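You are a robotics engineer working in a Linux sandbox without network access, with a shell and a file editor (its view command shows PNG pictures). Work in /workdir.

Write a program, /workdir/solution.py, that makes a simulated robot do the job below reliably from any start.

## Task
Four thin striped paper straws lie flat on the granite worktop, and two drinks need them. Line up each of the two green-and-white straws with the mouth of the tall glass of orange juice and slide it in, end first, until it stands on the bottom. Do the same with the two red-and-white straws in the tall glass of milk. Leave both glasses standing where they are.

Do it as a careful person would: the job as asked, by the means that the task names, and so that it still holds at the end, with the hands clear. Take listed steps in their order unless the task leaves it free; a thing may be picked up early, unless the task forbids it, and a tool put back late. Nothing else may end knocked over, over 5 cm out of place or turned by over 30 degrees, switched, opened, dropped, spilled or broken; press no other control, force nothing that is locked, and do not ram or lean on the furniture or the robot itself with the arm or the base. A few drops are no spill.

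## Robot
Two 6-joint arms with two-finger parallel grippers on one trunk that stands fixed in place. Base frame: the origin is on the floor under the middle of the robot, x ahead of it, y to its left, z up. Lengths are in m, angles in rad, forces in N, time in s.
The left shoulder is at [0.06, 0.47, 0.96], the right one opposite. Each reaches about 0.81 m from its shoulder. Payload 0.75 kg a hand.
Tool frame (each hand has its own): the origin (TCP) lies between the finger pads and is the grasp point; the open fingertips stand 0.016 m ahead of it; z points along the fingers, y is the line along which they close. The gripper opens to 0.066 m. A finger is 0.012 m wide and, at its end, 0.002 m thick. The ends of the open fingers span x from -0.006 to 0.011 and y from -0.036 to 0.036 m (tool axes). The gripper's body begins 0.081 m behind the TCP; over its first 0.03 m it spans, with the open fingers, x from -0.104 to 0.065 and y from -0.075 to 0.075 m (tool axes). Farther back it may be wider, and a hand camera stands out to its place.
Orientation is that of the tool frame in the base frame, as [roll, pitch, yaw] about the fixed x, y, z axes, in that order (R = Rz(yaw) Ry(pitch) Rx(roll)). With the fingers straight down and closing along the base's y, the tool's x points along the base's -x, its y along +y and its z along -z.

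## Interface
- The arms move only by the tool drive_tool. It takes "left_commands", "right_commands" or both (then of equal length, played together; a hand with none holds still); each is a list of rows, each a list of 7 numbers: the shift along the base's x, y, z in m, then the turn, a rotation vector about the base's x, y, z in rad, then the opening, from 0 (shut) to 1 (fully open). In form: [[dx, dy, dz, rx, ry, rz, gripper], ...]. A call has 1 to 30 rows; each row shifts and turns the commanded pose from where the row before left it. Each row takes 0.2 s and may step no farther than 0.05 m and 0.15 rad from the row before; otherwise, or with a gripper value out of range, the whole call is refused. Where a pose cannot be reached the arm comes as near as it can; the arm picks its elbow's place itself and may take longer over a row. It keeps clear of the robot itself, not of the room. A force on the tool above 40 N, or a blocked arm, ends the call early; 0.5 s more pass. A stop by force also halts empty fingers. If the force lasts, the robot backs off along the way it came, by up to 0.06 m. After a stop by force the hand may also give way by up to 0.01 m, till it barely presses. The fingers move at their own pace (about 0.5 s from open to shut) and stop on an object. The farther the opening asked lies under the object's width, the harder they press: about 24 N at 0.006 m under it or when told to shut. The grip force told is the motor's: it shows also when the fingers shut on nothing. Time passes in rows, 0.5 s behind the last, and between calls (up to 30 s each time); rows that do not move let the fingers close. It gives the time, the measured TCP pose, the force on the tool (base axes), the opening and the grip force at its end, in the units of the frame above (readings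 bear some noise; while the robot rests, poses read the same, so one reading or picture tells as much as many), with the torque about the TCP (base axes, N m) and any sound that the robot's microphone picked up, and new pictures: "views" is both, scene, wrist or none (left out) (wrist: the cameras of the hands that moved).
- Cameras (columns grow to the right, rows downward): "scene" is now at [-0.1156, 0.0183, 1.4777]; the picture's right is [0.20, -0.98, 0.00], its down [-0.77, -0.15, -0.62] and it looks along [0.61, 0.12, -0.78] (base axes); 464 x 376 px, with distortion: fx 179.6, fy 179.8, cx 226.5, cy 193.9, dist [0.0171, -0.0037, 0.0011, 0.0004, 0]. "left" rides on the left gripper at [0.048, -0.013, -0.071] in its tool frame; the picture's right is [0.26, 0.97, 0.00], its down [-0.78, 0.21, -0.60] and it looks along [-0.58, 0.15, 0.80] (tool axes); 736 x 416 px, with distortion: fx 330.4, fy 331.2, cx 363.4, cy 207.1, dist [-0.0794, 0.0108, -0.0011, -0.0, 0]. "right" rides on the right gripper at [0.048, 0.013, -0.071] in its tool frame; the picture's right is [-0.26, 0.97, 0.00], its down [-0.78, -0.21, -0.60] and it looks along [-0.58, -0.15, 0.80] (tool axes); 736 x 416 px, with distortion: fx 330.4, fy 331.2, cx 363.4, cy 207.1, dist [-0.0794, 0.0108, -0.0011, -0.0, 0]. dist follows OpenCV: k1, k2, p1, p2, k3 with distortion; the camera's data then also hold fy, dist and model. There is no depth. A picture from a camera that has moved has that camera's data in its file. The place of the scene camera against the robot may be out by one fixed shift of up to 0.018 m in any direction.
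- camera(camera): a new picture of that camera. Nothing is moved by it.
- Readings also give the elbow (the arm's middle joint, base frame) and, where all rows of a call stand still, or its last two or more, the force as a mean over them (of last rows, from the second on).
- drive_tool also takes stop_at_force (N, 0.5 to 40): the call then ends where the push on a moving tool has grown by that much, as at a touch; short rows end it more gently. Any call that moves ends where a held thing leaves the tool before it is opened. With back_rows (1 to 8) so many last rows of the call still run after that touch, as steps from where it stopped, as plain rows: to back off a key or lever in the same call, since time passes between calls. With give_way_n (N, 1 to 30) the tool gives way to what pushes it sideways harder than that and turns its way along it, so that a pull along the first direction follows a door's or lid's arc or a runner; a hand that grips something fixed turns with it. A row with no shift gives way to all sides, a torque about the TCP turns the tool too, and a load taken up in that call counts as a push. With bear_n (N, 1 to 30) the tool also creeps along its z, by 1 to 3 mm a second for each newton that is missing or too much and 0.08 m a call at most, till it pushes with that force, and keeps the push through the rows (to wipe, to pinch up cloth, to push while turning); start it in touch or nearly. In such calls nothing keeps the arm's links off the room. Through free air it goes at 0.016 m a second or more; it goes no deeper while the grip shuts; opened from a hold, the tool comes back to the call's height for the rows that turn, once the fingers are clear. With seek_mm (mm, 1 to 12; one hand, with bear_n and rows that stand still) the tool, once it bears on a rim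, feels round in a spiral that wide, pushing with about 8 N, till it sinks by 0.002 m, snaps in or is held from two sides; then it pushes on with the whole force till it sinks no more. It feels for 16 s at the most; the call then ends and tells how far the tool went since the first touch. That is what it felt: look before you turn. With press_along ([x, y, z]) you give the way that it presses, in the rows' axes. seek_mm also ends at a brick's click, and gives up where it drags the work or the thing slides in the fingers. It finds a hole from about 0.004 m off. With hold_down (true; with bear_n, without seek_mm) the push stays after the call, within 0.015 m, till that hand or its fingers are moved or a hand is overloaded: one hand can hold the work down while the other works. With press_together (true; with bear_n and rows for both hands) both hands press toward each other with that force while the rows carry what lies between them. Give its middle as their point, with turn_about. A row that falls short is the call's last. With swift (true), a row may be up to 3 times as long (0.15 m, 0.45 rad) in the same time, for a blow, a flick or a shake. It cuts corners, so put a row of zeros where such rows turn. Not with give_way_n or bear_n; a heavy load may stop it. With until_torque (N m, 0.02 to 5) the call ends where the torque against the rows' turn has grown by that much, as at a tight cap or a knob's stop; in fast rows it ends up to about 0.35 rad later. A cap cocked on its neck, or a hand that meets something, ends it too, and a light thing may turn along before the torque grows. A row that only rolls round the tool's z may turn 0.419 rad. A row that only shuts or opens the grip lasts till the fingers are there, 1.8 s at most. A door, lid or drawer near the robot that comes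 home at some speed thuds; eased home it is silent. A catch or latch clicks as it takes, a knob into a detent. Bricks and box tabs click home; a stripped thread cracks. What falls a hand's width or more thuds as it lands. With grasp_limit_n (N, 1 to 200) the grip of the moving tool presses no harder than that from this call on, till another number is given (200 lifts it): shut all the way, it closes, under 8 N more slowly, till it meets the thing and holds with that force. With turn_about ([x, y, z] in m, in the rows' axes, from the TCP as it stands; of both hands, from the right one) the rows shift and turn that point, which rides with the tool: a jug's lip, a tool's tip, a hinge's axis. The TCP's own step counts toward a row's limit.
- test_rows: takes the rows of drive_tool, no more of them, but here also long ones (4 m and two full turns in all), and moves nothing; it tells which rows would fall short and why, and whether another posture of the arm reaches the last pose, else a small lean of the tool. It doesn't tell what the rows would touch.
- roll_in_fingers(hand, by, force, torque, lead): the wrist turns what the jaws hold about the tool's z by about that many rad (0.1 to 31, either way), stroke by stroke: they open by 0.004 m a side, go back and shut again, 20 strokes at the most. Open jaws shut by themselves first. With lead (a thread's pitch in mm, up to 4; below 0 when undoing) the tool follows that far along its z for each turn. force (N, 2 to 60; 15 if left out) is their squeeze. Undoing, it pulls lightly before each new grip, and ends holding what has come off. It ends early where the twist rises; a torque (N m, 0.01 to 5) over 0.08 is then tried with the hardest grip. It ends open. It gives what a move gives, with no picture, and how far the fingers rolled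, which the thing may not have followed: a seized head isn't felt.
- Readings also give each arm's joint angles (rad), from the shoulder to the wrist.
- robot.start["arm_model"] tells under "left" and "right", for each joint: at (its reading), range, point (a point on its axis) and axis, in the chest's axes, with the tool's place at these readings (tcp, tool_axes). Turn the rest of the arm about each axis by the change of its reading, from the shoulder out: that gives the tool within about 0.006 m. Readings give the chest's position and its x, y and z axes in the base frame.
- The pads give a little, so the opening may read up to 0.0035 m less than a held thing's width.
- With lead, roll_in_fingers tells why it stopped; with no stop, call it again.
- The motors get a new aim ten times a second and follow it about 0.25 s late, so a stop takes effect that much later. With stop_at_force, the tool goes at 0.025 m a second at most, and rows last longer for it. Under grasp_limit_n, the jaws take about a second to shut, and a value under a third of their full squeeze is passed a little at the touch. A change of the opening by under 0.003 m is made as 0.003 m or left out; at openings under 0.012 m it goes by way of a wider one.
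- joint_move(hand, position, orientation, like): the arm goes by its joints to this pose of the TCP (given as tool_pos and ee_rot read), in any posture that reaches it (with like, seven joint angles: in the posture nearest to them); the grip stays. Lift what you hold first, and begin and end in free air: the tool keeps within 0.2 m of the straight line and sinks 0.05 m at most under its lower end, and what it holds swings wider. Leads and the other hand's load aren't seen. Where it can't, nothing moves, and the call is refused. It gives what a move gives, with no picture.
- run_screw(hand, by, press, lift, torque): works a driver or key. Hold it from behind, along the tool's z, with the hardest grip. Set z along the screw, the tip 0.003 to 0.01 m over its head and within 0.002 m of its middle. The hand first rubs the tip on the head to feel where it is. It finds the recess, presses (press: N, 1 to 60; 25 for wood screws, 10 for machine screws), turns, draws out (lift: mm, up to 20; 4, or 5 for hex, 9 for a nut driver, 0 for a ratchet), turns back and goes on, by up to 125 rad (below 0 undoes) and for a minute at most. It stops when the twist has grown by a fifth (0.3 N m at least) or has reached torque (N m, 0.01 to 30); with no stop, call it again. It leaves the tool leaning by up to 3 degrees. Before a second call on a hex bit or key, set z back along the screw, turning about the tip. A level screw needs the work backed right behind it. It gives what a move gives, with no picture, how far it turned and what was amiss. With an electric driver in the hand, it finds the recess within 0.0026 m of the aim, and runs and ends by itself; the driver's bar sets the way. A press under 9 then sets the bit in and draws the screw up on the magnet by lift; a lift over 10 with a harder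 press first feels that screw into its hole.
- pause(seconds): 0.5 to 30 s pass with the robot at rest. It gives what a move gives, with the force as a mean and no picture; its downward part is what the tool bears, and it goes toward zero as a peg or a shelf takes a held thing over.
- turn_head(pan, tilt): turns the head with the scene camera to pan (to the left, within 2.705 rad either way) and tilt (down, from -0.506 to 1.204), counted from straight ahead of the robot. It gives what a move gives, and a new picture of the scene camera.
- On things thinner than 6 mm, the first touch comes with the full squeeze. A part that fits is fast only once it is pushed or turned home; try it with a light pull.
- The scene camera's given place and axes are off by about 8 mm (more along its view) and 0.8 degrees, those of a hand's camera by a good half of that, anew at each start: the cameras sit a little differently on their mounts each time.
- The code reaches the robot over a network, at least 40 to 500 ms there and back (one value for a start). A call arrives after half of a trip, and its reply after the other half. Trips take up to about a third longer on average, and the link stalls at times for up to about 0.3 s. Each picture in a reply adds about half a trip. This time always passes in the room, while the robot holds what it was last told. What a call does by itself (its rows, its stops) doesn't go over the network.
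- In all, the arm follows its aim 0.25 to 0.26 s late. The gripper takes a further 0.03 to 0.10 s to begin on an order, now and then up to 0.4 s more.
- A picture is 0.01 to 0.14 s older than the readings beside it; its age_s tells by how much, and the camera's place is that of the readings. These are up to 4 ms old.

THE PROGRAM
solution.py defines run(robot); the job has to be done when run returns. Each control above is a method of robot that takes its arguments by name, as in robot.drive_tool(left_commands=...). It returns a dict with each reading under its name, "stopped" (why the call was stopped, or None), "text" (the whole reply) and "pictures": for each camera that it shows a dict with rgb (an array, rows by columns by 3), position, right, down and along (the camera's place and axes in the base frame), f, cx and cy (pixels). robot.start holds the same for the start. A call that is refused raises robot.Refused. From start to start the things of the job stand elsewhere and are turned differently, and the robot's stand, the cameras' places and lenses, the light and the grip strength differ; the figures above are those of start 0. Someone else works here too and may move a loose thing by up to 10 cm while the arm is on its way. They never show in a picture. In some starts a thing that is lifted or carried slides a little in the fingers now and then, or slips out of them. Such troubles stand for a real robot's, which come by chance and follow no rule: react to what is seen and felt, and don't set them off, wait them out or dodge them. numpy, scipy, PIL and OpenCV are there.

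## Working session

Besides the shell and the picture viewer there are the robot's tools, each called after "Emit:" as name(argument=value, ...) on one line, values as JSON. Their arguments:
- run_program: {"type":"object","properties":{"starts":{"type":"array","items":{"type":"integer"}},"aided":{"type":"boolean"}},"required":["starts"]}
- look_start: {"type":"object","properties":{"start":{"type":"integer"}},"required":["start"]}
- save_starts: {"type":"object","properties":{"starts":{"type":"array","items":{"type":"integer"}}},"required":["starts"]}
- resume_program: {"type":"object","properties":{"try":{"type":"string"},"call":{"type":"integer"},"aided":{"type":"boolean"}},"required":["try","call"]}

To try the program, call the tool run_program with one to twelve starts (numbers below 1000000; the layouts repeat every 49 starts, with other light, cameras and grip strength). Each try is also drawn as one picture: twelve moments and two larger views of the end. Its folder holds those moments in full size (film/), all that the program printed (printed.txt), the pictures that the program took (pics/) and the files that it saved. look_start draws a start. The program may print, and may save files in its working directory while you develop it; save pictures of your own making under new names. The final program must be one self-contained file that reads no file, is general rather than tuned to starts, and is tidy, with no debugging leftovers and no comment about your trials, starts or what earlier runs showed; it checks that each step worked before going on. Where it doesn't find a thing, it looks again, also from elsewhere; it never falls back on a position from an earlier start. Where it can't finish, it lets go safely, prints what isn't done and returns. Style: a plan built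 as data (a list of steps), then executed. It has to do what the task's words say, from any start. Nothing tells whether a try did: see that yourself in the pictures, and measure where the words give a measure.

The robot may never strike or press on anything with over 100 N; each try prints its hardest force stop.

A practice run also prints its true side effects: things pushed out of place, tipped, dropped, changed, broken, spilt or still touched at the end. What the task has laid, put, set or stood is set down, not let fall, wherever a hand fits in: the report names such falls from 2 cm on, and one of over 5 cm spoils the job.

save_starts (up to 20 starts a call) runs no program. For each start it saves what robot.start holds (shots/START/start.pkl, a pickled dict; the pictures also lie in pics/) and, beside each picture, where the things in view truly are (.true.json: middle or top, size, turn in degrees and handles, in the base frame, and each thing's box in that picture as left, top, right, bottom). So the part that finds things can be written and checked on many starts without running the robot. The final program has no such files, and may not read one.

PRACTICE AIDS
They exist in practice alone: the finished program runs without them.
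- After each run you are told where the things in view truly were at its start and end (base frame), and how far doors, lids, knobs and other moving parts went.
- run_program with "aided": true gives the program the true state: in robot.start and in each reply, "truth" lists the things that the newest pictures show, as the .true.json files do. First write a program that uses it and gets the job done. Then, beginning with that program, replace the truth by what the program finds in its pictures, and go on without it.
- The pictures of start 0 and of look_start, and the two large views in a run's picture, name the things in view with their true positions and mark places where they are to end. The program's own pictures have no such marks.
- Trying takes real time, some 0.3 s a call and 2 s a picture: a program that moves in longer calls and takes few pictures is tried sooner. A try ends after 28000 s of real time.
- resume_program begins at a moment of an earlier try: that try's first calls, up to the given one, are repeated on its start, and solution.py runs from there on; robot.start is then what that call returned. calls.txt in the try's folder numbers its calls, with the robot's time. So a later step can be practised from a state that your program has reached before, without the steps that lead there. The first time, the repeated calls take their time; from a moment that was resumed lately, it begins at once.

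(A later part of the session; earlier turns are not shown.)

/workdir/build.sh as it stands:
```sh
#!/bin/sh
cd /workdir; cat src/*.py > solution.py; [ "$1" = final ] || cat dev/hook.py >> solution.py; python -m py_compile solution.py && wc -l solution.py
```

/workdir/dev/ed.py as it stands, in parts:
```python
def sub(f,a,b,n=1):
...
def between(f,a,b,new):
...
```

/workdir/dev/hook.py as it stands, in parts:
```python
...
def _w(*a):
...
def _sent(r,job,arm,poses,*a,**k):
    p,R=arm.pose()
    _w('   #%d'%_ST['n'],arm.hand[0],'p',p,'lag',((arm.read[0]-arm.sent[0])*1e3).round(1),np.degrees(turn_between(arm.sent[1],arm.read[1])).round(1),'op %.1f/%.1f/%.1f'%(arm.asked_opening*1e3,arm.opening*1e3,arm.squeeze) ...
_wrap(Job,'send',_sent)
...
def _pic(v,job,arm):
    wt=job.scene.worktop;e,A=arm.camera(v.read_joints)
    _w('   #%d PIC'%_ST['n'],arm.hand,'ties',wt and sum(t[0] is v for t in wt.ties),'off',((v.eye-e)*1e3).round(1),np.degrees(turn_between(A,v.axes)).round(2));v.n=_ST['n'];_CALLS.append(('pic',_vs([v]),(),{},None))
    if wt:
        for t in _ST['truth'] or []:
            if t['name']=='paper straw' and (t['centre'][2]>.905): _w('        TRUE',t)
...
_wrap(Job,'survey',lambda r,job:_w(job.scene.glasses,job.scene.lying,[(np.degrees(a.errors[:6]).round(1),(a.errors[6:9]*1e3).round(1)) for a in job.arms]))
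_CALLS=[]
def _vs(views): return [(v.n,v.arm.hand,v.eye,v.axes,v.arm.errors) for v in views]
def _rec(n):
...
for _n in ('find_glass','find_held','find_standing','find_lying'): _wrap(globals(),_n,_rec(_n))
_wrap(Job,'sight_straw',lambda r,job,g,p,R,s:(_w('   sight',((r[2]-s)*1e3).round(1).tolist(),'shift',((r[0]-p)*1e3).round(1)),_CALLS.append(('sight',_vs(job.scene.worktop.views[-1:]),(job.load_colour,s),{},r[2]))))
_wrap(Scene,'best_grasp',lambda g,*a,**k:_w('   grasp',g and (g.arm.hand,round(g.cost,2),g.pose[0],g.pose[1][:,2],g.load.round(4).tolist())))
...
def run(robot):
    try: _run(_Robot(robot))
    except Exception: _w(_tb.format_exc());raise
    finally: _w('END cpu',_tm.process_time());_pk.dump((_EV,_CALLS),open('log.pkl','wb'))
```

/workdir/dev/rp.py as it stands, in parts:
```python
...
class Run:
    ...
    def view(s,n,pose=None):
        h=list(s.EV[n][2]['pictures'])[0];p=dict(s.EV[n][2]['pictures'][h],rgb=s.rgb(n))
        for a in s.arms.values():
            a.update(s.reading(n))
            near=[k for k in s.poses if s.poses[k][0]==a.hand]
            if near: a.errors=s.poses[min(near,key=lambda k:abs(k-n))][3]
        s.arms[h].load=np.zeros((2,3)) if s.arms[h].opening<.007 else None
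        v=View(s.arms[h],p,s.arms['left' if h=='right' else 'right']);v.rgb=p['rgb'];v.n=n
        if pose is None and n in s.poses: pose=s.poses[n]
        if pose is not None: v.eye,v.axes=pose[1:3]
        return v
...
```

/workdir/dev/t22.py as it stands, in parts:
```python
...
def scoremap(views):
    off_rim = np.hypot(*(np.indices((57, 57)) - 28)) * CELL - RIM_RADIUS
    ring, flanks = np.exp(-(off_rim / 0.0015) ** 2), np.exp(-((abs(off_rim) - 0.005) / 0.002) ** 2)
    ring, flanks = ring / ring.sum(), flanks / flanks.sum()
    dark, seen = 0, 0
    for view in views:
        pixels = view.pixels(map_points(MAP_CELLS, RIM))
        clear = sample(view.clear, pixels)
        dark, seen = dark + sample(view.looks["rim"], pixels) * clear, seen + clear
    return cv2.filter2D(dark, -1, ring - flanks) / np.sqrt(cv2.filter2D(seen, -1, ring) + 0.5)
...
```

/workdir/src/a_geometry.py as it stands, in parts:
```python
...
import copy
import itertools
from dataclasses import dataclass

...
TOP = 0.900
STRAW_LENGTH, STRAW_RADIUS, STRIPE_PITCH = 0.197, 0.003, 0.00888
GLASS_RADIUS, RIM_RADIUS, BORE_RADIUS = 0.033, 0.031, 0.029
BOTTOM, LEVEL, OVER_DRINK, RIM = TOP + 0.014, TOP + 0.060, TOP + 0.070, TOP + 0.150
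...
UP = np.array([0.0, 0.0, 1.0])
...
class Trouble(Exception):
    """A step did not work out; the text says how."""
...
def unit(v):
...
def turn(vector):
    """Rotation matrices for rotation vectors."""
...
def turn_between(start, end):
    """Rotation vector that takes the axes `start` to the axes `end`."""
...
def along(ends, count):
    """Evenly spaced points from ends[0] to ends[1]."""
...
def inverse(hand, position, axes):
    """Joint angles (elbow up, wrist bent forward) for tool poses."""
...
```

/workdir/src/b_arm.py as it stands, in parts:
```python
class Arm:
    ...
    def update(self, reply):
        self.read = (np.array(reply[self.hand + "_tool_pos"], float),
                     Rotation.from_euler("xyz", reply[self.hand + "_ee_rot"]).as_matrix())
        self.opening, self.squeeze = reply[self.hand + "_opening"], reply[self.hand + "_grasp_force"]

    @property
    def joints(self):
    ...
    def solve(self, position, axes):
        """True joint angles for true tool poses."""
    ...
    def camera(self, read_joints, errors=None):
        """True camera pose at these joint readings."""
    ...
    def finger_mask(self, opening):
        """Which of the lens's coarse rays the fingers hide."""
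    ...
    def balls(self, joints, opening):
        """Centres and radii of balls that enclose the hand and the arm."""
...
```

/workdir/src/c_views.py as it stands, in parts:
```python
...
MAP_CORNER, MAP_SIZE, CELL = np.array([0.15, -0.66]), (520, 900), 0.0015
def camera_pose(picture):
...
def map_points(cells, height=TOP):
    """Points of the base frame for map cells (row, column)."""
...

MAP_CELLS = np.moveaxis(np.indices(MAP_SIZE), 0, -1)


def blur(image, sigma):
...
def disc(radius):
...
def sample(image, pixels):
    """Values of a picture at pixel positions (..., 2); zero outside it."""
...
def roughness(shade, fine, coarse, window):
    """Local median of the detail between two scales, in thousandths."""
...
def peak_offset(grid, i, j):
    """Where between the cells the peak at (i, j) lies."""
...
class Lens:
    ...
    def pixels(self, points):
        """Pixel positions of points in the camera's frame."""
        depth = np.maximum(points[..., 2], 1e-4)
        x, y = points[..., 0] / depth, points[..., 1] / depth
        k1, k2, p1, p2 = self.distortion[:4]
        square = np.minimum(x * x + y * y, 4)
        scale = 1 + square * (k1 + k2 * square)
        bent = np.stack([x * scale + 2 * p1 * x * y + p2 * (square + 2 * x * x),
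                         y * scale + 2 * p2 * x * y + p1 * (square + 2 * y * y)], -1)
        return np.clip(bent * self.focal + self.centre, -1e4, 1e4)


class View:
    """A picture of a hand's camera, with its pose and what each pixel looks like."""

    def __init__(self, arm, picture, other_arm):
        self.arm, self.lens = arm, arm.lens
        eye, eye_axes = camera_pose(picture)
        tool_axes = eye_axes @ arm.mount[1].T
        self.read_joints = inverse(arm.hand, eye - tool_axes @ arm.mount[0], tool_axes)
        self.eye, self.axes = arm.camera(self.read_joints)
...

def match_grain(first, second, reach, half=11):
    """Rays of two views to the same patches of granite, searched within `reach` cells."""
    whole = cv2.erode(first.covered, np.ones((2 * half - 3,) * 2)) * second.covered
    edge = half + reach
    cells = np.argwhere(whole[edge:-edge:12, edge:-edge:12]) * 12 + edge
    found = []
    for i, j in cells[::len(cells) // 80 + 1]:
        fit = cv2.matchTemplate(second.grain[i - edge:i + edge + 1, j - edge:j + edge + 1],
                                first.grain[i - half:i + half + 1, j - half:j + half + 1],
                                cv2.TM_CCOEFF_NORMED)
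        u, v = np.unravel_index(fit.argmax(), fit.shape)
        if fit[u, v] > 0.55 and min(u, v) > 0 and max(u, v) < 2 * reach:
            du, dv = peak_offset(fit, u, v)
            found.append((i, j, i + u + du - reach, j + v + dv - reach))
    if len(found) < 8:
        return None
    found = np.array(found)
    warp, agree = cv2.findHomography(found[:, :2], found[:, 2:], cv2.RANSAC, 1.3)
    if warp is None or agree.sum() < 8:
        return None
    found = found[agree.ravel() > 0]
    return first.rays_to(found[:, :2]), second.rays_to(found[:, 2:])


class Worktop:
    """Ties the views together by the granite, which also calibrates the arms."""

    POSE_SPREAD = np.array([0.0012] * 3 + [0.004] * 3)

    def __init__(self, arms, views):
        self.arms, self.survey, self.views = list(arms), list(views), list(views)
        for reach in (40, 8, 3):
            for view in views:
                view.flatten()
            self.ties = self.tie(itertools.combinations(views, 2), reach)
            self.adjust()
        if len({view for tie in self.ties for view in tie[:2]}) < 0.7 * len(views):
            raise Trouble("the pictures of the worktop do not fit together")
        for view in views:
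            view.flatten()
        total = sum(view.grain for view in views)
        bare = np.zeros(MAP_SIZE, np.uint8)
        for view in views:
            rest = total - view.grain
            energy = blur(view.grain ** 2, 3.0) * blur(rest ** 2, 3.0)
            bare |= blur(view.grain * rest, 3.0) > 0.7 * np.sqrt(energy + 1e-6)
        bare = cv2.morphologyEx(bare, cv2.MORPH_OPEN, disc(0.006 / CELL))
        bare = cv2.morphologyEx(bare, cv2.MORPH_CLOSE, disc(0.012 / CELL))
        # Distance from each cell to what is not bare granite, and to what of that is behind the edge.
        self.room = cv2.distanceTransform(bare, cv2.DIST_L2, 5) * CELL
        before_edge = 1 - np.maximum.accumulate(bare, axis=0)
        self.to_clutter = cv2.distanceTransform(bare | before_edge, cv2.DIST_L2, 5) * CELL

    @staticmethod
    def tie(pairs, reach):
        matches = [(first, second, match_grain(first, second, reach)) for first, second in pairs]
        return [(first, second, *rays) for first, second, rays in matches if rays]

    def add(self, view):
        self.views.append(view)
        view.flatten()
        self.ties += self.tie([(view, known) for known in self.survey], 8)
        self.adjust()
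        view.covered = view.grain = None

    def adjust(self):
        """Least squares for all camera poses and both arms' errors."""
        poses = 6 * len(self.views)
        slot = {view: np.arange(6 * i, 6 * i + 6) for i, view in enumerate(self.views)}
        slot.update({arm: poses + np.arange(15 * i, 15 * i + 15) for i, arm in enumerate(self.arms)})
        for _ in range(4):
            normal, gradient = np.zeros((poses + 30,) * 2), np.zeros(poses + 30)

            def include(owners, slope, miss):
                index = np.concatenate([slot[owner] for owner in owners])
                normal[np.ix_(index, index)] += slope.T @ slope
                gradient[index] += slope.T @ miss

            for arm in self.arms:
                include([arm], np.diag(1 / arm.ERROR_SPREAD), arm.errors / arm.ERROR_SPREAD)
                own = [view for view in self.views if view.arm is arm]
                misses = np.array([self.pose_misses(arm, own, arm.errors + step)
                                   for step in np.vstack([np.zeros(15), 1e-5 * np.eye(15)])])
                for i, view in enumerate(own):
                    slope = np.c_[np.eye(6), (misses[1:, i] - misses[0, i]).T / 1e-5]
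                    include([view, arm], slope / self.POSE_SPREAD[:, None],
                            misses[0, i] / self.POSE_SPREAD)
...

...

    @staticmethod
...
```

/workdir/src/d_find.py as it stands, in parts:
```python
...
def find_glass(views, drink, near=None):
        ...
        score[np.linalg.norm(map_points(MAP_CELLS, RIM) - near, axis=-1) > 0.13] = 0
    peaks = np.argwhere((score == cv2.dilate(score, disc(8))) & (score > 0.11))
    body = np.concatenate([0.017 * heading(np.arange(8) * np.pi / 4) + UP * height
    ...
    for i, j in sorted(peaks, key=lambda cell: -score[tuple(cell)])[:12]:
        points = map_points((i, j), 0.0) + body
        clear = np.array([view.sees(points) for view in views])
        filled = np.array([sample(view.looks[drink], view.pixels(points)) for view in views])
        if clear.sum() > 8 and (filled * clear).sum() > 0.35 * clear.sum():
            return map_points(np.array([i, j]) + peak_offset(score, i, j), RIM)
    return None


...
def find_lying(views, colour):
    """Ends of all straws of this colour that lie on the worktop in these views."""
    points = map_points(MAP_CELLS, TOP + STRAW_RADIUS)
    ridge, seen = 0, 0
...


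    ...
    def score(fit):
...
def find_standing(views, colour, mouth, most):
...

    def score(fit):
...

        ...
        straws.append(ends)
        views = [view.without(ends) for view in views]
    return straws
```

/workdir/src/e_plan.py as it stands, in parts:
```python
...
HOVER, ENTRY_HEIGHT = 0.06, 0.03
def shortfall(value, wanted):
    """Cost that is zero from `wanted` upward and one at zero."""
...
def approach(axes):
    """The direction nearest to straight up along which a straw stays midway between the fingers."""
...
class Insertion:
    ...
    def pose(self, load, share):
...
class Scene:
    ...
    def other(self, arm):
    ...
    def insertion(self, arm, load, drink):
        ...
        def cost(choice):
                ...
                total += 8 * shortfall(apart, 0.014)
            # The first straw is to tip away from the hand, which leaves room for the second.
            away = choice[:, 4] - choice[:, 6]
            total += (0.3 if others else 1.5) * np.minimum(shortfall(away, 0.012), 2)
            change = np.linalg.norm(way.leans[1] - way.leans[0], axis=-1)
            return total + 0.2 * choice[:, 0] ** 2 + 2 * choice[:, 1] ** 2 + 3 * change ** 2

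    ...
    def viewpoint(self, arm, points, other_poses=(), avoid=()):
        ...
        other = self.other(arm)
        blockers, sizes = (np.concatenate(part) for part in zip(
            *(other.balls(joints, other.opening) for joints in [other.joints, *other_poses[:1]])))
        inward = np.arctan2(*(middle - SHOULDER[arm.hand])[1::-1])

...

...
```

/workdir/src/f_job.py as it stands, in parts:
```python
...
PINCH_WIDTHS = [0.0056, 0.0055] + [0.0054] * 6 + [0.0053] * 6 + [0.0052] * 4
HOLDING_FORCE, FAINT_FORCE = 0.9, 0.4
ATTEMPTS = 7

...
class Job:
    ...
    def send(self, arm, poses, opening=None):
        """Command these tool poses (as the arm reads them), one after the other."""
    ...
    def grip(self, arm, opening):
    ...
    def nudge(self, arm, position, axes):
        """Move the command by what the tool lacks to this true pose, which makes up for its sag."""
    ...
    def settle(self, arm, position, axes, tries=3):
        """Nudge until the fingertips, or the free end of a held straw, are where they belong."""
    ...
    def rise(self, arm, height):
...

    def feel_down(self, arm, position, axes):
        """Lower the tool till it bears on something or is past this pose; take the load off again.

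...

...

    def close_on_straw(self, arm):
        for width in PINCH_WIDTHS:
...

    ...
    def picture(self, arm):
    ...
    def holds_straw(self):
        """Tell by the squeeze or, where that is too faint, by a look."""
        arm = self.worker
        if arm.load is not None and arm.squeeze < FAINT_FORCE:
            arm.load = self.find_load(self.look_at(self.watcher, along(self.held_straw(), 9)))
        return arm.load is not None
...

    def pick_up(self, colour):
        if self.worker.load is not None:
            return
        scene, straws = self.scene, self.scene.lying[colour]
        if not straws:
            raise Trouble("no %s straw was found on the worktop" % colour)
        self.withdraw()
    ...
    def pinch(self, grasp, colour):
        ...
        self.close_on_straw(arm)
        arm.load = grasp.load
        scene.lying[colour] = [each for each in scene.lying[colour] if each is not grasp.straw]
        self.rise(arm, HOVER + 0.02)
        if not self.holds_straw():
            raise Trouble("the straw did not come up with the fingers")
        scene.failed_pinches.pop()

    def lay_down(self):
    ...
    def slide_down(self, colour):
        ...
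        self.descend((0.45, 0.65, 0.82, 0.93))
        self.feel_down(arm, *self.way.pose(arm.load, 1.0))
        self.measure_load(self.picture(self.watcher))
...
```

```bash
cd /workdir/dev; cat > /tmp/e.py <<'E'
from ed import *
between('c_views.py','class View:','def match_grain','''class Shot:
    """Where a hand's camera stood for a picture, and the grain of the granite that it saw."""

    def __init__(self, arm, picture):
        self.arm = arm
        eye, eye_axes = camera_pose(picture)
        tool_axes = eye_axes @ arm.mount[1].T
        self.read_joints = inverse(arm.hand, eye - tool_axes @ arm.mount[0], tool_axes)
        self.eye, self.axes = arm.camera(self.read_joints)
        self.covered = self.grain = None

    def rays_to(self, cells):
        return unit((map_points(cells) - self.eye) @ self.axes)

    def hits(self, rays):
        """Where rays meet the worktop, and how that moves with the camera's pose."""
        rays = rays @ self.axes.T
        spans = rays * ((TOP - self.eye[2]) / rays[:, 2:])
        by_shift = np.eye(3)[:2] - (rays[:, :2] / rays[:, 2:])[:, :, None] * UP
        by_turn = np.cross(spans[:, None, :], by_shift)
        return (self.eye + spans)[:, :2], np.concatenate([by_shift, by_turn], -1)


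class View:
    """A picture of a hand's camera: its shot, and what each pixel looks like."""

    def __init__(self, arm, picture, other_arm):
        self.shot, self.lens = Shot(arm, picture), arm.lens
        centres, radii = other_arm.balls(other_arm.joints, other_arm.opening)
        towards = (centres - self.eye) @ self.shot.axes
        tangent = np.sqrt(np.maximum((towards ** 2).sum(1) - radii ** 2, 0))
        hidden = arm.finger_mask(arm.opening) | (self.lens.rays @ towards.T > tangent).any(-1)
        self.clear = cv2.resize(np.float32(~hidden), self.lens.size, interpolation=cv2.INTER_LINEAR)

        colour = picture["rgb"].astype(np.float32) + 8
        self.shade = np.log(colour.mean(2))
        grain, speckle = (roughness(self.shade, *scale) for scale in ((1.0, 4.0, 15), (0.8, 1.6, 7)))
        light = cv2.medianBlur(picture["rgb"].max(2), 11)
        grainy = (grain > 14) & (light > 0.4 * np.percentile(light, 90)) & (self.clear > 0.5)
        grey = np.median(colour[grainy] if grainy.sum() > 500 else colour.reshape(-1, 3), axis=0)
        red, green, blue = np.moveaxis(colour / grey, -1, 0)
        tint = blur(np.abs(np.log(red / blue)), 3.0)
        self.granite = cv2.erode(np.uint8(grainy & (tint < 0.16)), disc(3))
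        self.looks = {
            "green": green - np.maximum(red, blue),
            "red": red - green - 2 * np.maximum(green - blue, 0),
            "juice": np.uint8((green > 1.35 * blue) & (red > 1.05 * green) & (red > 0.6)),
            "milk": np.uint8((speckle < 8) & (green > 0.7) & (tint < 0.3)),
            "rim": np.clip(cv2.morphologyEx(self.shade, cv2.MORPH_BLACKHAT, disc(4)), 0, 0.9)}

    @property
    def eye(self):
        return self.shot.eye

    def pixels(self, points):
        eye, axes = (part.astype(points.dtype) for part in (self.eye, self.shot.axes))
        return self.lens.pixels((points - eye) @ axes)

    def sees(self, points):
        return sample(self.clear, self.pixels(points))

    def without(self, straw, colour):
        """This view with a known straw blanked out."""
        points, rest = along(straw, 100), np.ones_like(self.clear)
        radii = 0.5 + self.lens.focal[0] * STRAW_RADIUS / np.linalg.norm(points - self.eye, axis=1)
        for pixel, radius in zip(self.pixels(points), radii):
            cv2.circle(rest, np.round(pixel).astype(int).tolist(), round(radius), 0.0, -1)
        view = copy.copy(self)
        view.clear, view.looks = self.clear * rest, {colour: self.looks[colour] * rest}
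        return view

    def flatten(self):
        """Lay the granite's grain out on the map, as the shot's pose has it."""
        points = map_layer(TOP)
        pixels, spans = self.pixels(points), points - np.float32(self.eye)
        footprint = np.einsum("ijk,ijk->ij", spans, spans) / (self.eye[2] - TOP) / self.lens.focal[0]
        covered = np.float32((sample(self.granite, pixels) > 0) & (footprint < 0.004))
        shade = sample(blur(self.shade, 0.7), pixels) * covered
        fine, coarse = (blur(shade, s) / (blur(covered, s) + 1e-6) for s in (0.8, 5.0))
        self.shot.covered, self.shot.grain = np.uint8(covered), (fine - coarse) * covered


''')
sub('c_views.py','''MAP_CELLS = np.moveaxis(np.indices(MAP_SIZE), 0, -1)
''','''@functools.lru_cache
def map_layer(height):
    """Points of the base frame for all map cells."""
    return np.float32(map_points(np.moveaxis(np.indices(MAP_SIZE), 0, -1), height))
''')
sub('a_geometry.py','import itertools\n','import functools\nimport itertools\n')
sub('c_views.py','''        k1, k2, p1, p2 = self.distortion[:4]
''','''        k1, k2, p1, p2 = self.distortion[:4].tolist()
''')
sub('c_views.py','''        return np.clip(bent * self.focal + self.centre, -1e4, 1e4)''','''        bent *= self.focal
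        bent += self.centre
        return np.clip(bent, -1e4, 1e4)''')
sub('c_views.py','"""Rays of two views to','"""Rays of two shots to')
between('c_views.py','class Worktop:',None,'''class Worktop:
    """Ties the shots together by the granite, which also calibrates the arms."""

    POSE_SPREAD = np.array([0.0012] * 3 + [0.004] * 3)
    LATER_SHOTS = 20

    def __init__(self, arms, views):
        self.arms, self.survey = arms, [view.shot for view in views]
        self.shots = list(self.survey)
        for reach in (40, 8, 3):
            for view in views:
                view.flatten()
            self.ties = self.tie(itertools.combinations(self.survey, 2), reach)
            self.adjust()
        if len({shot for tie in self.ties for shot in tie[:2]}) < 0.7 * len(views):
            raise Trouble("the pictures of the worktop do not fit together")
        for view in views:
            view.flatten()
        total = sum(shot.grain for shot in self.survey)
        bare = np.zeros(MAP_SIZE, np.uint8)
        for shot in self.survey:
            rest = total - shot.grain
            energy = blur(shot.grain ** 2, 3.0) * blur(rest ** 2, 3.0)
            bare |= blur(shot.grain * rest, 3.0) > 0.7 * np.sqrt(energy + 1e-6)
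        bare = cv2.morphologyEx(bare, cv2.MORPH_OPEN, disc(0.006 / CELL))
        bare = cv2.morphologyEx(bare, cv2.MORPH_CLOSE, disc(0.012 / CELL))
        # Distance from each cell to what is not bare granite, and to what of that is behind the edge.
        self.room = cv2.distanceTransform(bare, cv2.DIST_L2, 5) * CELL
        before_edge = 1 - np.maximum.accumulate(bare, axis=0)
        self.to_clutter = cv2.distanceTransform(bare | before_edge, cv2.DIST_L2, 5) * CELL

    @staticmethod
    def tie(pairs, reach):
        matches = [(first, second, match_grain(first, second, reach)) for first, second in pairs]
        return [(first, second, *rays) for first, second, rays in matches if rays]

    def add(self, view):
        view.flatten()
        self.shots = self.survey + (self.shots[len(self.survey):] + [view.shot])[-self.LATER_SHOTS:]
        self.ties = [tie for tie in self.ties if tie[0] in self.shots]
        self.ties += self.tie([(view.shot, known) for known in self.survey], 8)
        view.shot.covered = view.shot.grain = None
        self.adjust()

    def adjust(self):
        """Least squares for all camera poses and both arms' errors."""
        poses = 6 * len(self.shots)
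        slot = {shot: np.arange(6 * i, 6 * i + 6) for i, shot in enumerate(self.shots)}
        slot.update({arm: poses + np.arange(15 * i, 15 * i + 15) for i, arm in enumerate(self.arms)})
        for _ in range(4):
            normal, gradient = np.zeros((poses + 30,) * 2), np.zeros(poses + 30)

            def include(owners, slope, miss):
                index = np.concatenate([slot[owner] for owner in owners])
                normal[np.ix_(index, index)] += slope.T @ slope
                gradient[index] += slope.T @ miss

            for arm in self.arms:
                include([arm], np.diag(1 / arm.ERROR_SPREAD), arm.errors / arm.ERROR_SPREAD)
                own = [shot for shot in self.shots if shot.arm is arm]
                misses = np.array([self.pose_misses(arm, own, arm.errors + step)
                                   for step in np.vstack([np.zeros(15), 1e-5 * np.eye(15)])])
                for i, shot in enumerate(own):
                    slope = np.c_[np.eye(6), (misses[1:, i] - misses[0, i]).T / 1e-5]
                    include([shot, arm], slope / self.POSE_SPREAD[:, None],
                            misses[0, i] / self.POSE_SPREAD)
            for first, second, rays, other_rays in self.ties:
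                (spots, slope), (others, other_slope) = first.hits(rays), second.hits(other_rays)
                miss = spots - others
                weight = 1 / (0.001 * (1 + (miss ** 2).sum(1, keepdims=True) / 0.001 ** 2) ** 0.25)
                slope = np.concatenate([slope, -other_slope], -1) * weight[:, :, None]
                include([first, second], slope.reshape(-1, 12), (miss * weight).ravel())

            step = -np.linalg.solve(normal, gradient)
            for arm in self.arms:
                arm.errors = arm.errors + step[slot[arm]]
            for shot in self.shots:
                shot.eye = shot.eye + step[slot[shot][:3]]
                shot.axes = turn(step[slot[shot][3:]]) @ shot.axes

    @staticmethod
    def pose_misses(arm, shots, errors):
        eyes, axes = arm.camera(np.array([shot.read_joints for shot in shots]), errors)
        return np.c_[np.array([shot.eye for shot in shots]) - eyes,
                     turn_between(axes, np.array([shot.axes for shot in shots]))]
''')
sub('d_find.py','map_points(MAP_CELLS, RIM)','map_layer(RIM)',2)
sub('d_find.py','map_points(MAP_CELLS, TOP + STRAW_RADIUS)','map_layer(TOP + STRAW_RADIUS)')
sub('d_find.py','(score > 0.11))','(score > 0.05))')
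sub('d_find.py','''        points = map_points((i, j), 0.0) + body
''','''        mouth = map_points(np.array([i, j]) + peak_offset(score, i, j), RIM)
        # Less evidence is asked for where the glass is known to have stood.
        known = near is not None and np.linalg.norm(mouth - near) < 0.006
        least_score, least_fill = (0.05, 0.15) if known else (0.11, 0.35)
        points = mouth - RIM * UP + body
''')
sub('d_find.py','''        if clear.sum() > 8 and (filled * clear).sum() > 0.35 * clear.sum():
            return map_points(np.array([i, j]) + peak_offset(score, i, j), RIM)
''','''        if score[i, j] > least_score and clear.sum() > 8 and np.average(filled, None, clear) > least_fill:
            return mouth
''')
sub('d_find.py','view.without(ends)','view.without(ends, colour)')
sub('b_arm.py','''reply[self.hand + "_grasp_force"]
''','''reply[self.hand + "_grasp_force"]
        self.upward_force = reply[self.hand + "_contact_force"][2]
''')
between('f_job.py','    def feel_down(','    def close_on_straw','''    def feel_down(self, arm, position, axes, depth=0.01):
        """Lower the tool till it bears on something or is `depth` past this pose, then ease off.

        Gives the height over the pose at which it stopped.
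        """
        height, friction = arm.pose()[0][2] - position[2], [JOINT_FRICTION]
        for _ in range(20):
            self.nudge(arm, position + (height - 0.004) * UP, axes)
            last, height = height, arm.pose()[0][2] - position[2]
            if last - height > 0.002:
                friction.append(arm.upward_force)
            push = arm.upward_force - np.median(friction)
            if height < -depth or (last - height < 0.001 and push > (5 if height < 0.01 else 15)):
                ease = np.clip(arm.upward_force / ARM_STIFFNESS, 0.001, 0.008)
                self.send(arm, [(arm.sent[0] + ease * UP, arm.sent[1])])
                return height
        raise Trouble("the %s hand does not come down" % arm.hand)

    def lower_to_top(self, arm, position, axes):
        self.settle(arm, position + 0.012 * approach(axes), axes)
        if self.feel_down(arm, position, axes) > 0.01:
            raise Trouble("the fingers met something over the worktop")

    def feels_straw(self, arm):
        for _ in range(3):
            if arm.squeeze > FAINT_FORCE:
                return True
            self.grip(arm, arm.asked_opening)
        return False

''')
sub('f_job.py','''HOLDING_FORCE, FAINT_FORCE = 0.9, 0.4
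''','''HOLDING_FORCE, FAINT_FORCE = 0.9, 0.5
JOINT_FRICTION, ARM_STIFFNESS = 7.0, 2800.0  # N and N/m, at the tool
''')
sub('f_job.py','''        if arm.load is not None and arm.squeeze < FAINT_FORCE:
''','''        if arm.load is not None and not self.feels_straw(arm):
''')
sub('f_job.py','''        arm.load = grasp.load
        scene.lying[colour] = [each for each in scene.lying[colour] if each is not grasp.straw]
        self.rise(arm, HOVER + 0.02)
        if not self.holds_straw():
            raise Trouble("the straw did not come up with the fingers")
        scene.failed_pinches.pop()
''','''        self.rise(arm, 0.025)
        if not self.feels_straw(arm):
            raise Trouble("the straw did not come up with the fingers")
        arm.load = grasp.load
        scene.lying[colour] = [each for each in scene.lying[colour] if each is not grasp.straw]
        scene.failed_pinches.pop()
        self.rise(arm, HOVER)
''')
sub('f_job.py','''    def pick_up(self, colour):
        if self.worker.load is not None:
            return
''','''    def pick_up(self, colour):
        if self.worker.load is not None:
            if self.load_colour == colour:
                return
            self.lay_down()
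''')
sub('f_job.py','self.feel_down(arm, *self.way.pose(arm.load, 1.0))','self.feel_down(arm, *self.way.pose(arm.load, 1.0), depth=0.003)')
sub('e_plan.py','''            # The first straw is to tip away from the hand, which leaves room for the second.
            away = choice[:, 4] - choice[:, 6]
            total += (0.3 if others else 1.5) * np.minimum(shortfall(away, 0.012), 2)
''','''                tipping = (way.leans[1] - UP) @ unit((other[1] - other[0]) * [1, 1, 0])
                total += 1.5 * np.minimum(shortfall(-tipping, 0.03), 4)
            if not others:
                # The first straw is to tip away from the hand, which leaves room for the second.
                total += 1.5 * np.minimum(shortfall(choice[:, 4] - choice[:, 6], 0.012), 2)
''')
sub('e_plan.py','''        blockers, sizes = (np.concatenate(part) for part in zip(
            *(other.balls(joints, other.opening) for joints in [other.joints, *other_poses[:1]])))
''','''        balls = [other.balls(joints, other.opening) for joints in [other.joints, *other_poses[:1]]]
        balls += [(mouth + np.outer([-0.12, -0.08, -0.04, 0, 0.04], UP), [GLASS_RADIUS] * 5)
                  for mouth in self.glasses.values() if np.linalg.norm((mouth - middle)[:2]) > 0.05]
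        blockers, sizes = (np.concatenate(part) for part in zip(*balls))
''')
import re
s=open('hook.py').read()
s=s.replace('e,A=arm.camera(v.read_joints)','e,A=arm.camera(v.shot.read_joints)').replace('t[0] is v for','t[0] is v.shot for').replace('turn_between(A,v.axes)','turn_between(A,v.shot.axes)').replace("v.n=_ST['n'];","v.n=_ST['n'];_LAST[:]=[v];")
s=s.replace('(v.n,v.arm.hand,v.eye,v.axes,v.arm.errors)','(v.n,v.shot.arm.hand,v.eye,v.shot.axes,v.shot.arm.errors)').replace('job.scene.worktop.views[-1:]','_LAST').replace('_CALLS=[]','_CALLS=[];_LAST=[]')
s=s.replace("_w('END cpu',_tm.process_time())","_w('END cpu',_tm.process_time(),__import__('resource').getrusage(0)[:3])")
s=s.replace("'op %.1f/%.1f/%.1f'","'F %.0f'%arm.upward_force,'op %.1f/%.1f/%.1f'")
open('hook.py','w').write(s)
s=open('rp.py').read().replace('v.eye,v.axes=pose','v.shot.eye,v.shot.axes=pose');open('rp.py','w').write(s)
E
python - < /tmp/e.py; sed -i 's/map_points(MAP_CELLS, *RIM)/map_layer(RIM)/' t22.py; python replay.py 023_start44 2>&1 | cut -c1-150 | head -20
```

```text
diverged at 48 camera drive_tool
rss MB 265.808 cpu 7.178387885
         768895 function calls (768883 primitive calls) in 6.424 seconds

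   Ordered by: cumulative time
   List reduced from 475 to 45 due to restriction <45>

   ncalls  tottime  percall  cumtime  percall filename:lineno(function)
        1    0.000    0.000    6.424    6.424 /tmp/S.py:1474(run)
        3    0.000    0.000    6.419    2.140 /tmp/S.py:1436(carry_out)
        5    0.000    0.000    6.419    1.284 /tmp/S.py:1427(attempt)
        1    0.002    0.002    5.025    5.025 /tmp/S.py:1255(survey)
        1    0.009    0.009    2.426    2.426 /tmp/S.py:414(__init__)
       12    0.011    0.001    1.704    0.142 /tmp/S.py:569(best_fit)
        5    0.000    0.000    1.353    0.271 /tmp/S.py:439(tie)
      155    0.070    0.000    1.353    0.009 /tmp/S.py:384(match_grain)
        2    0.017    0.008    1.323    0.661 /tmp/S.py:612(find_lying)
       12    0.000    0.000    1.211    0.101 /tmp/S.py:1161(picture)
     7629    1.158    0.000    1.158    0.000 {matchTemplate}
     1094    0.209    0.000    1.067    0.001 /tmp/S.py:356(pixels)
```

```bash
cd /workdir; ./build.sh
```

```text
1543 solution.py
```

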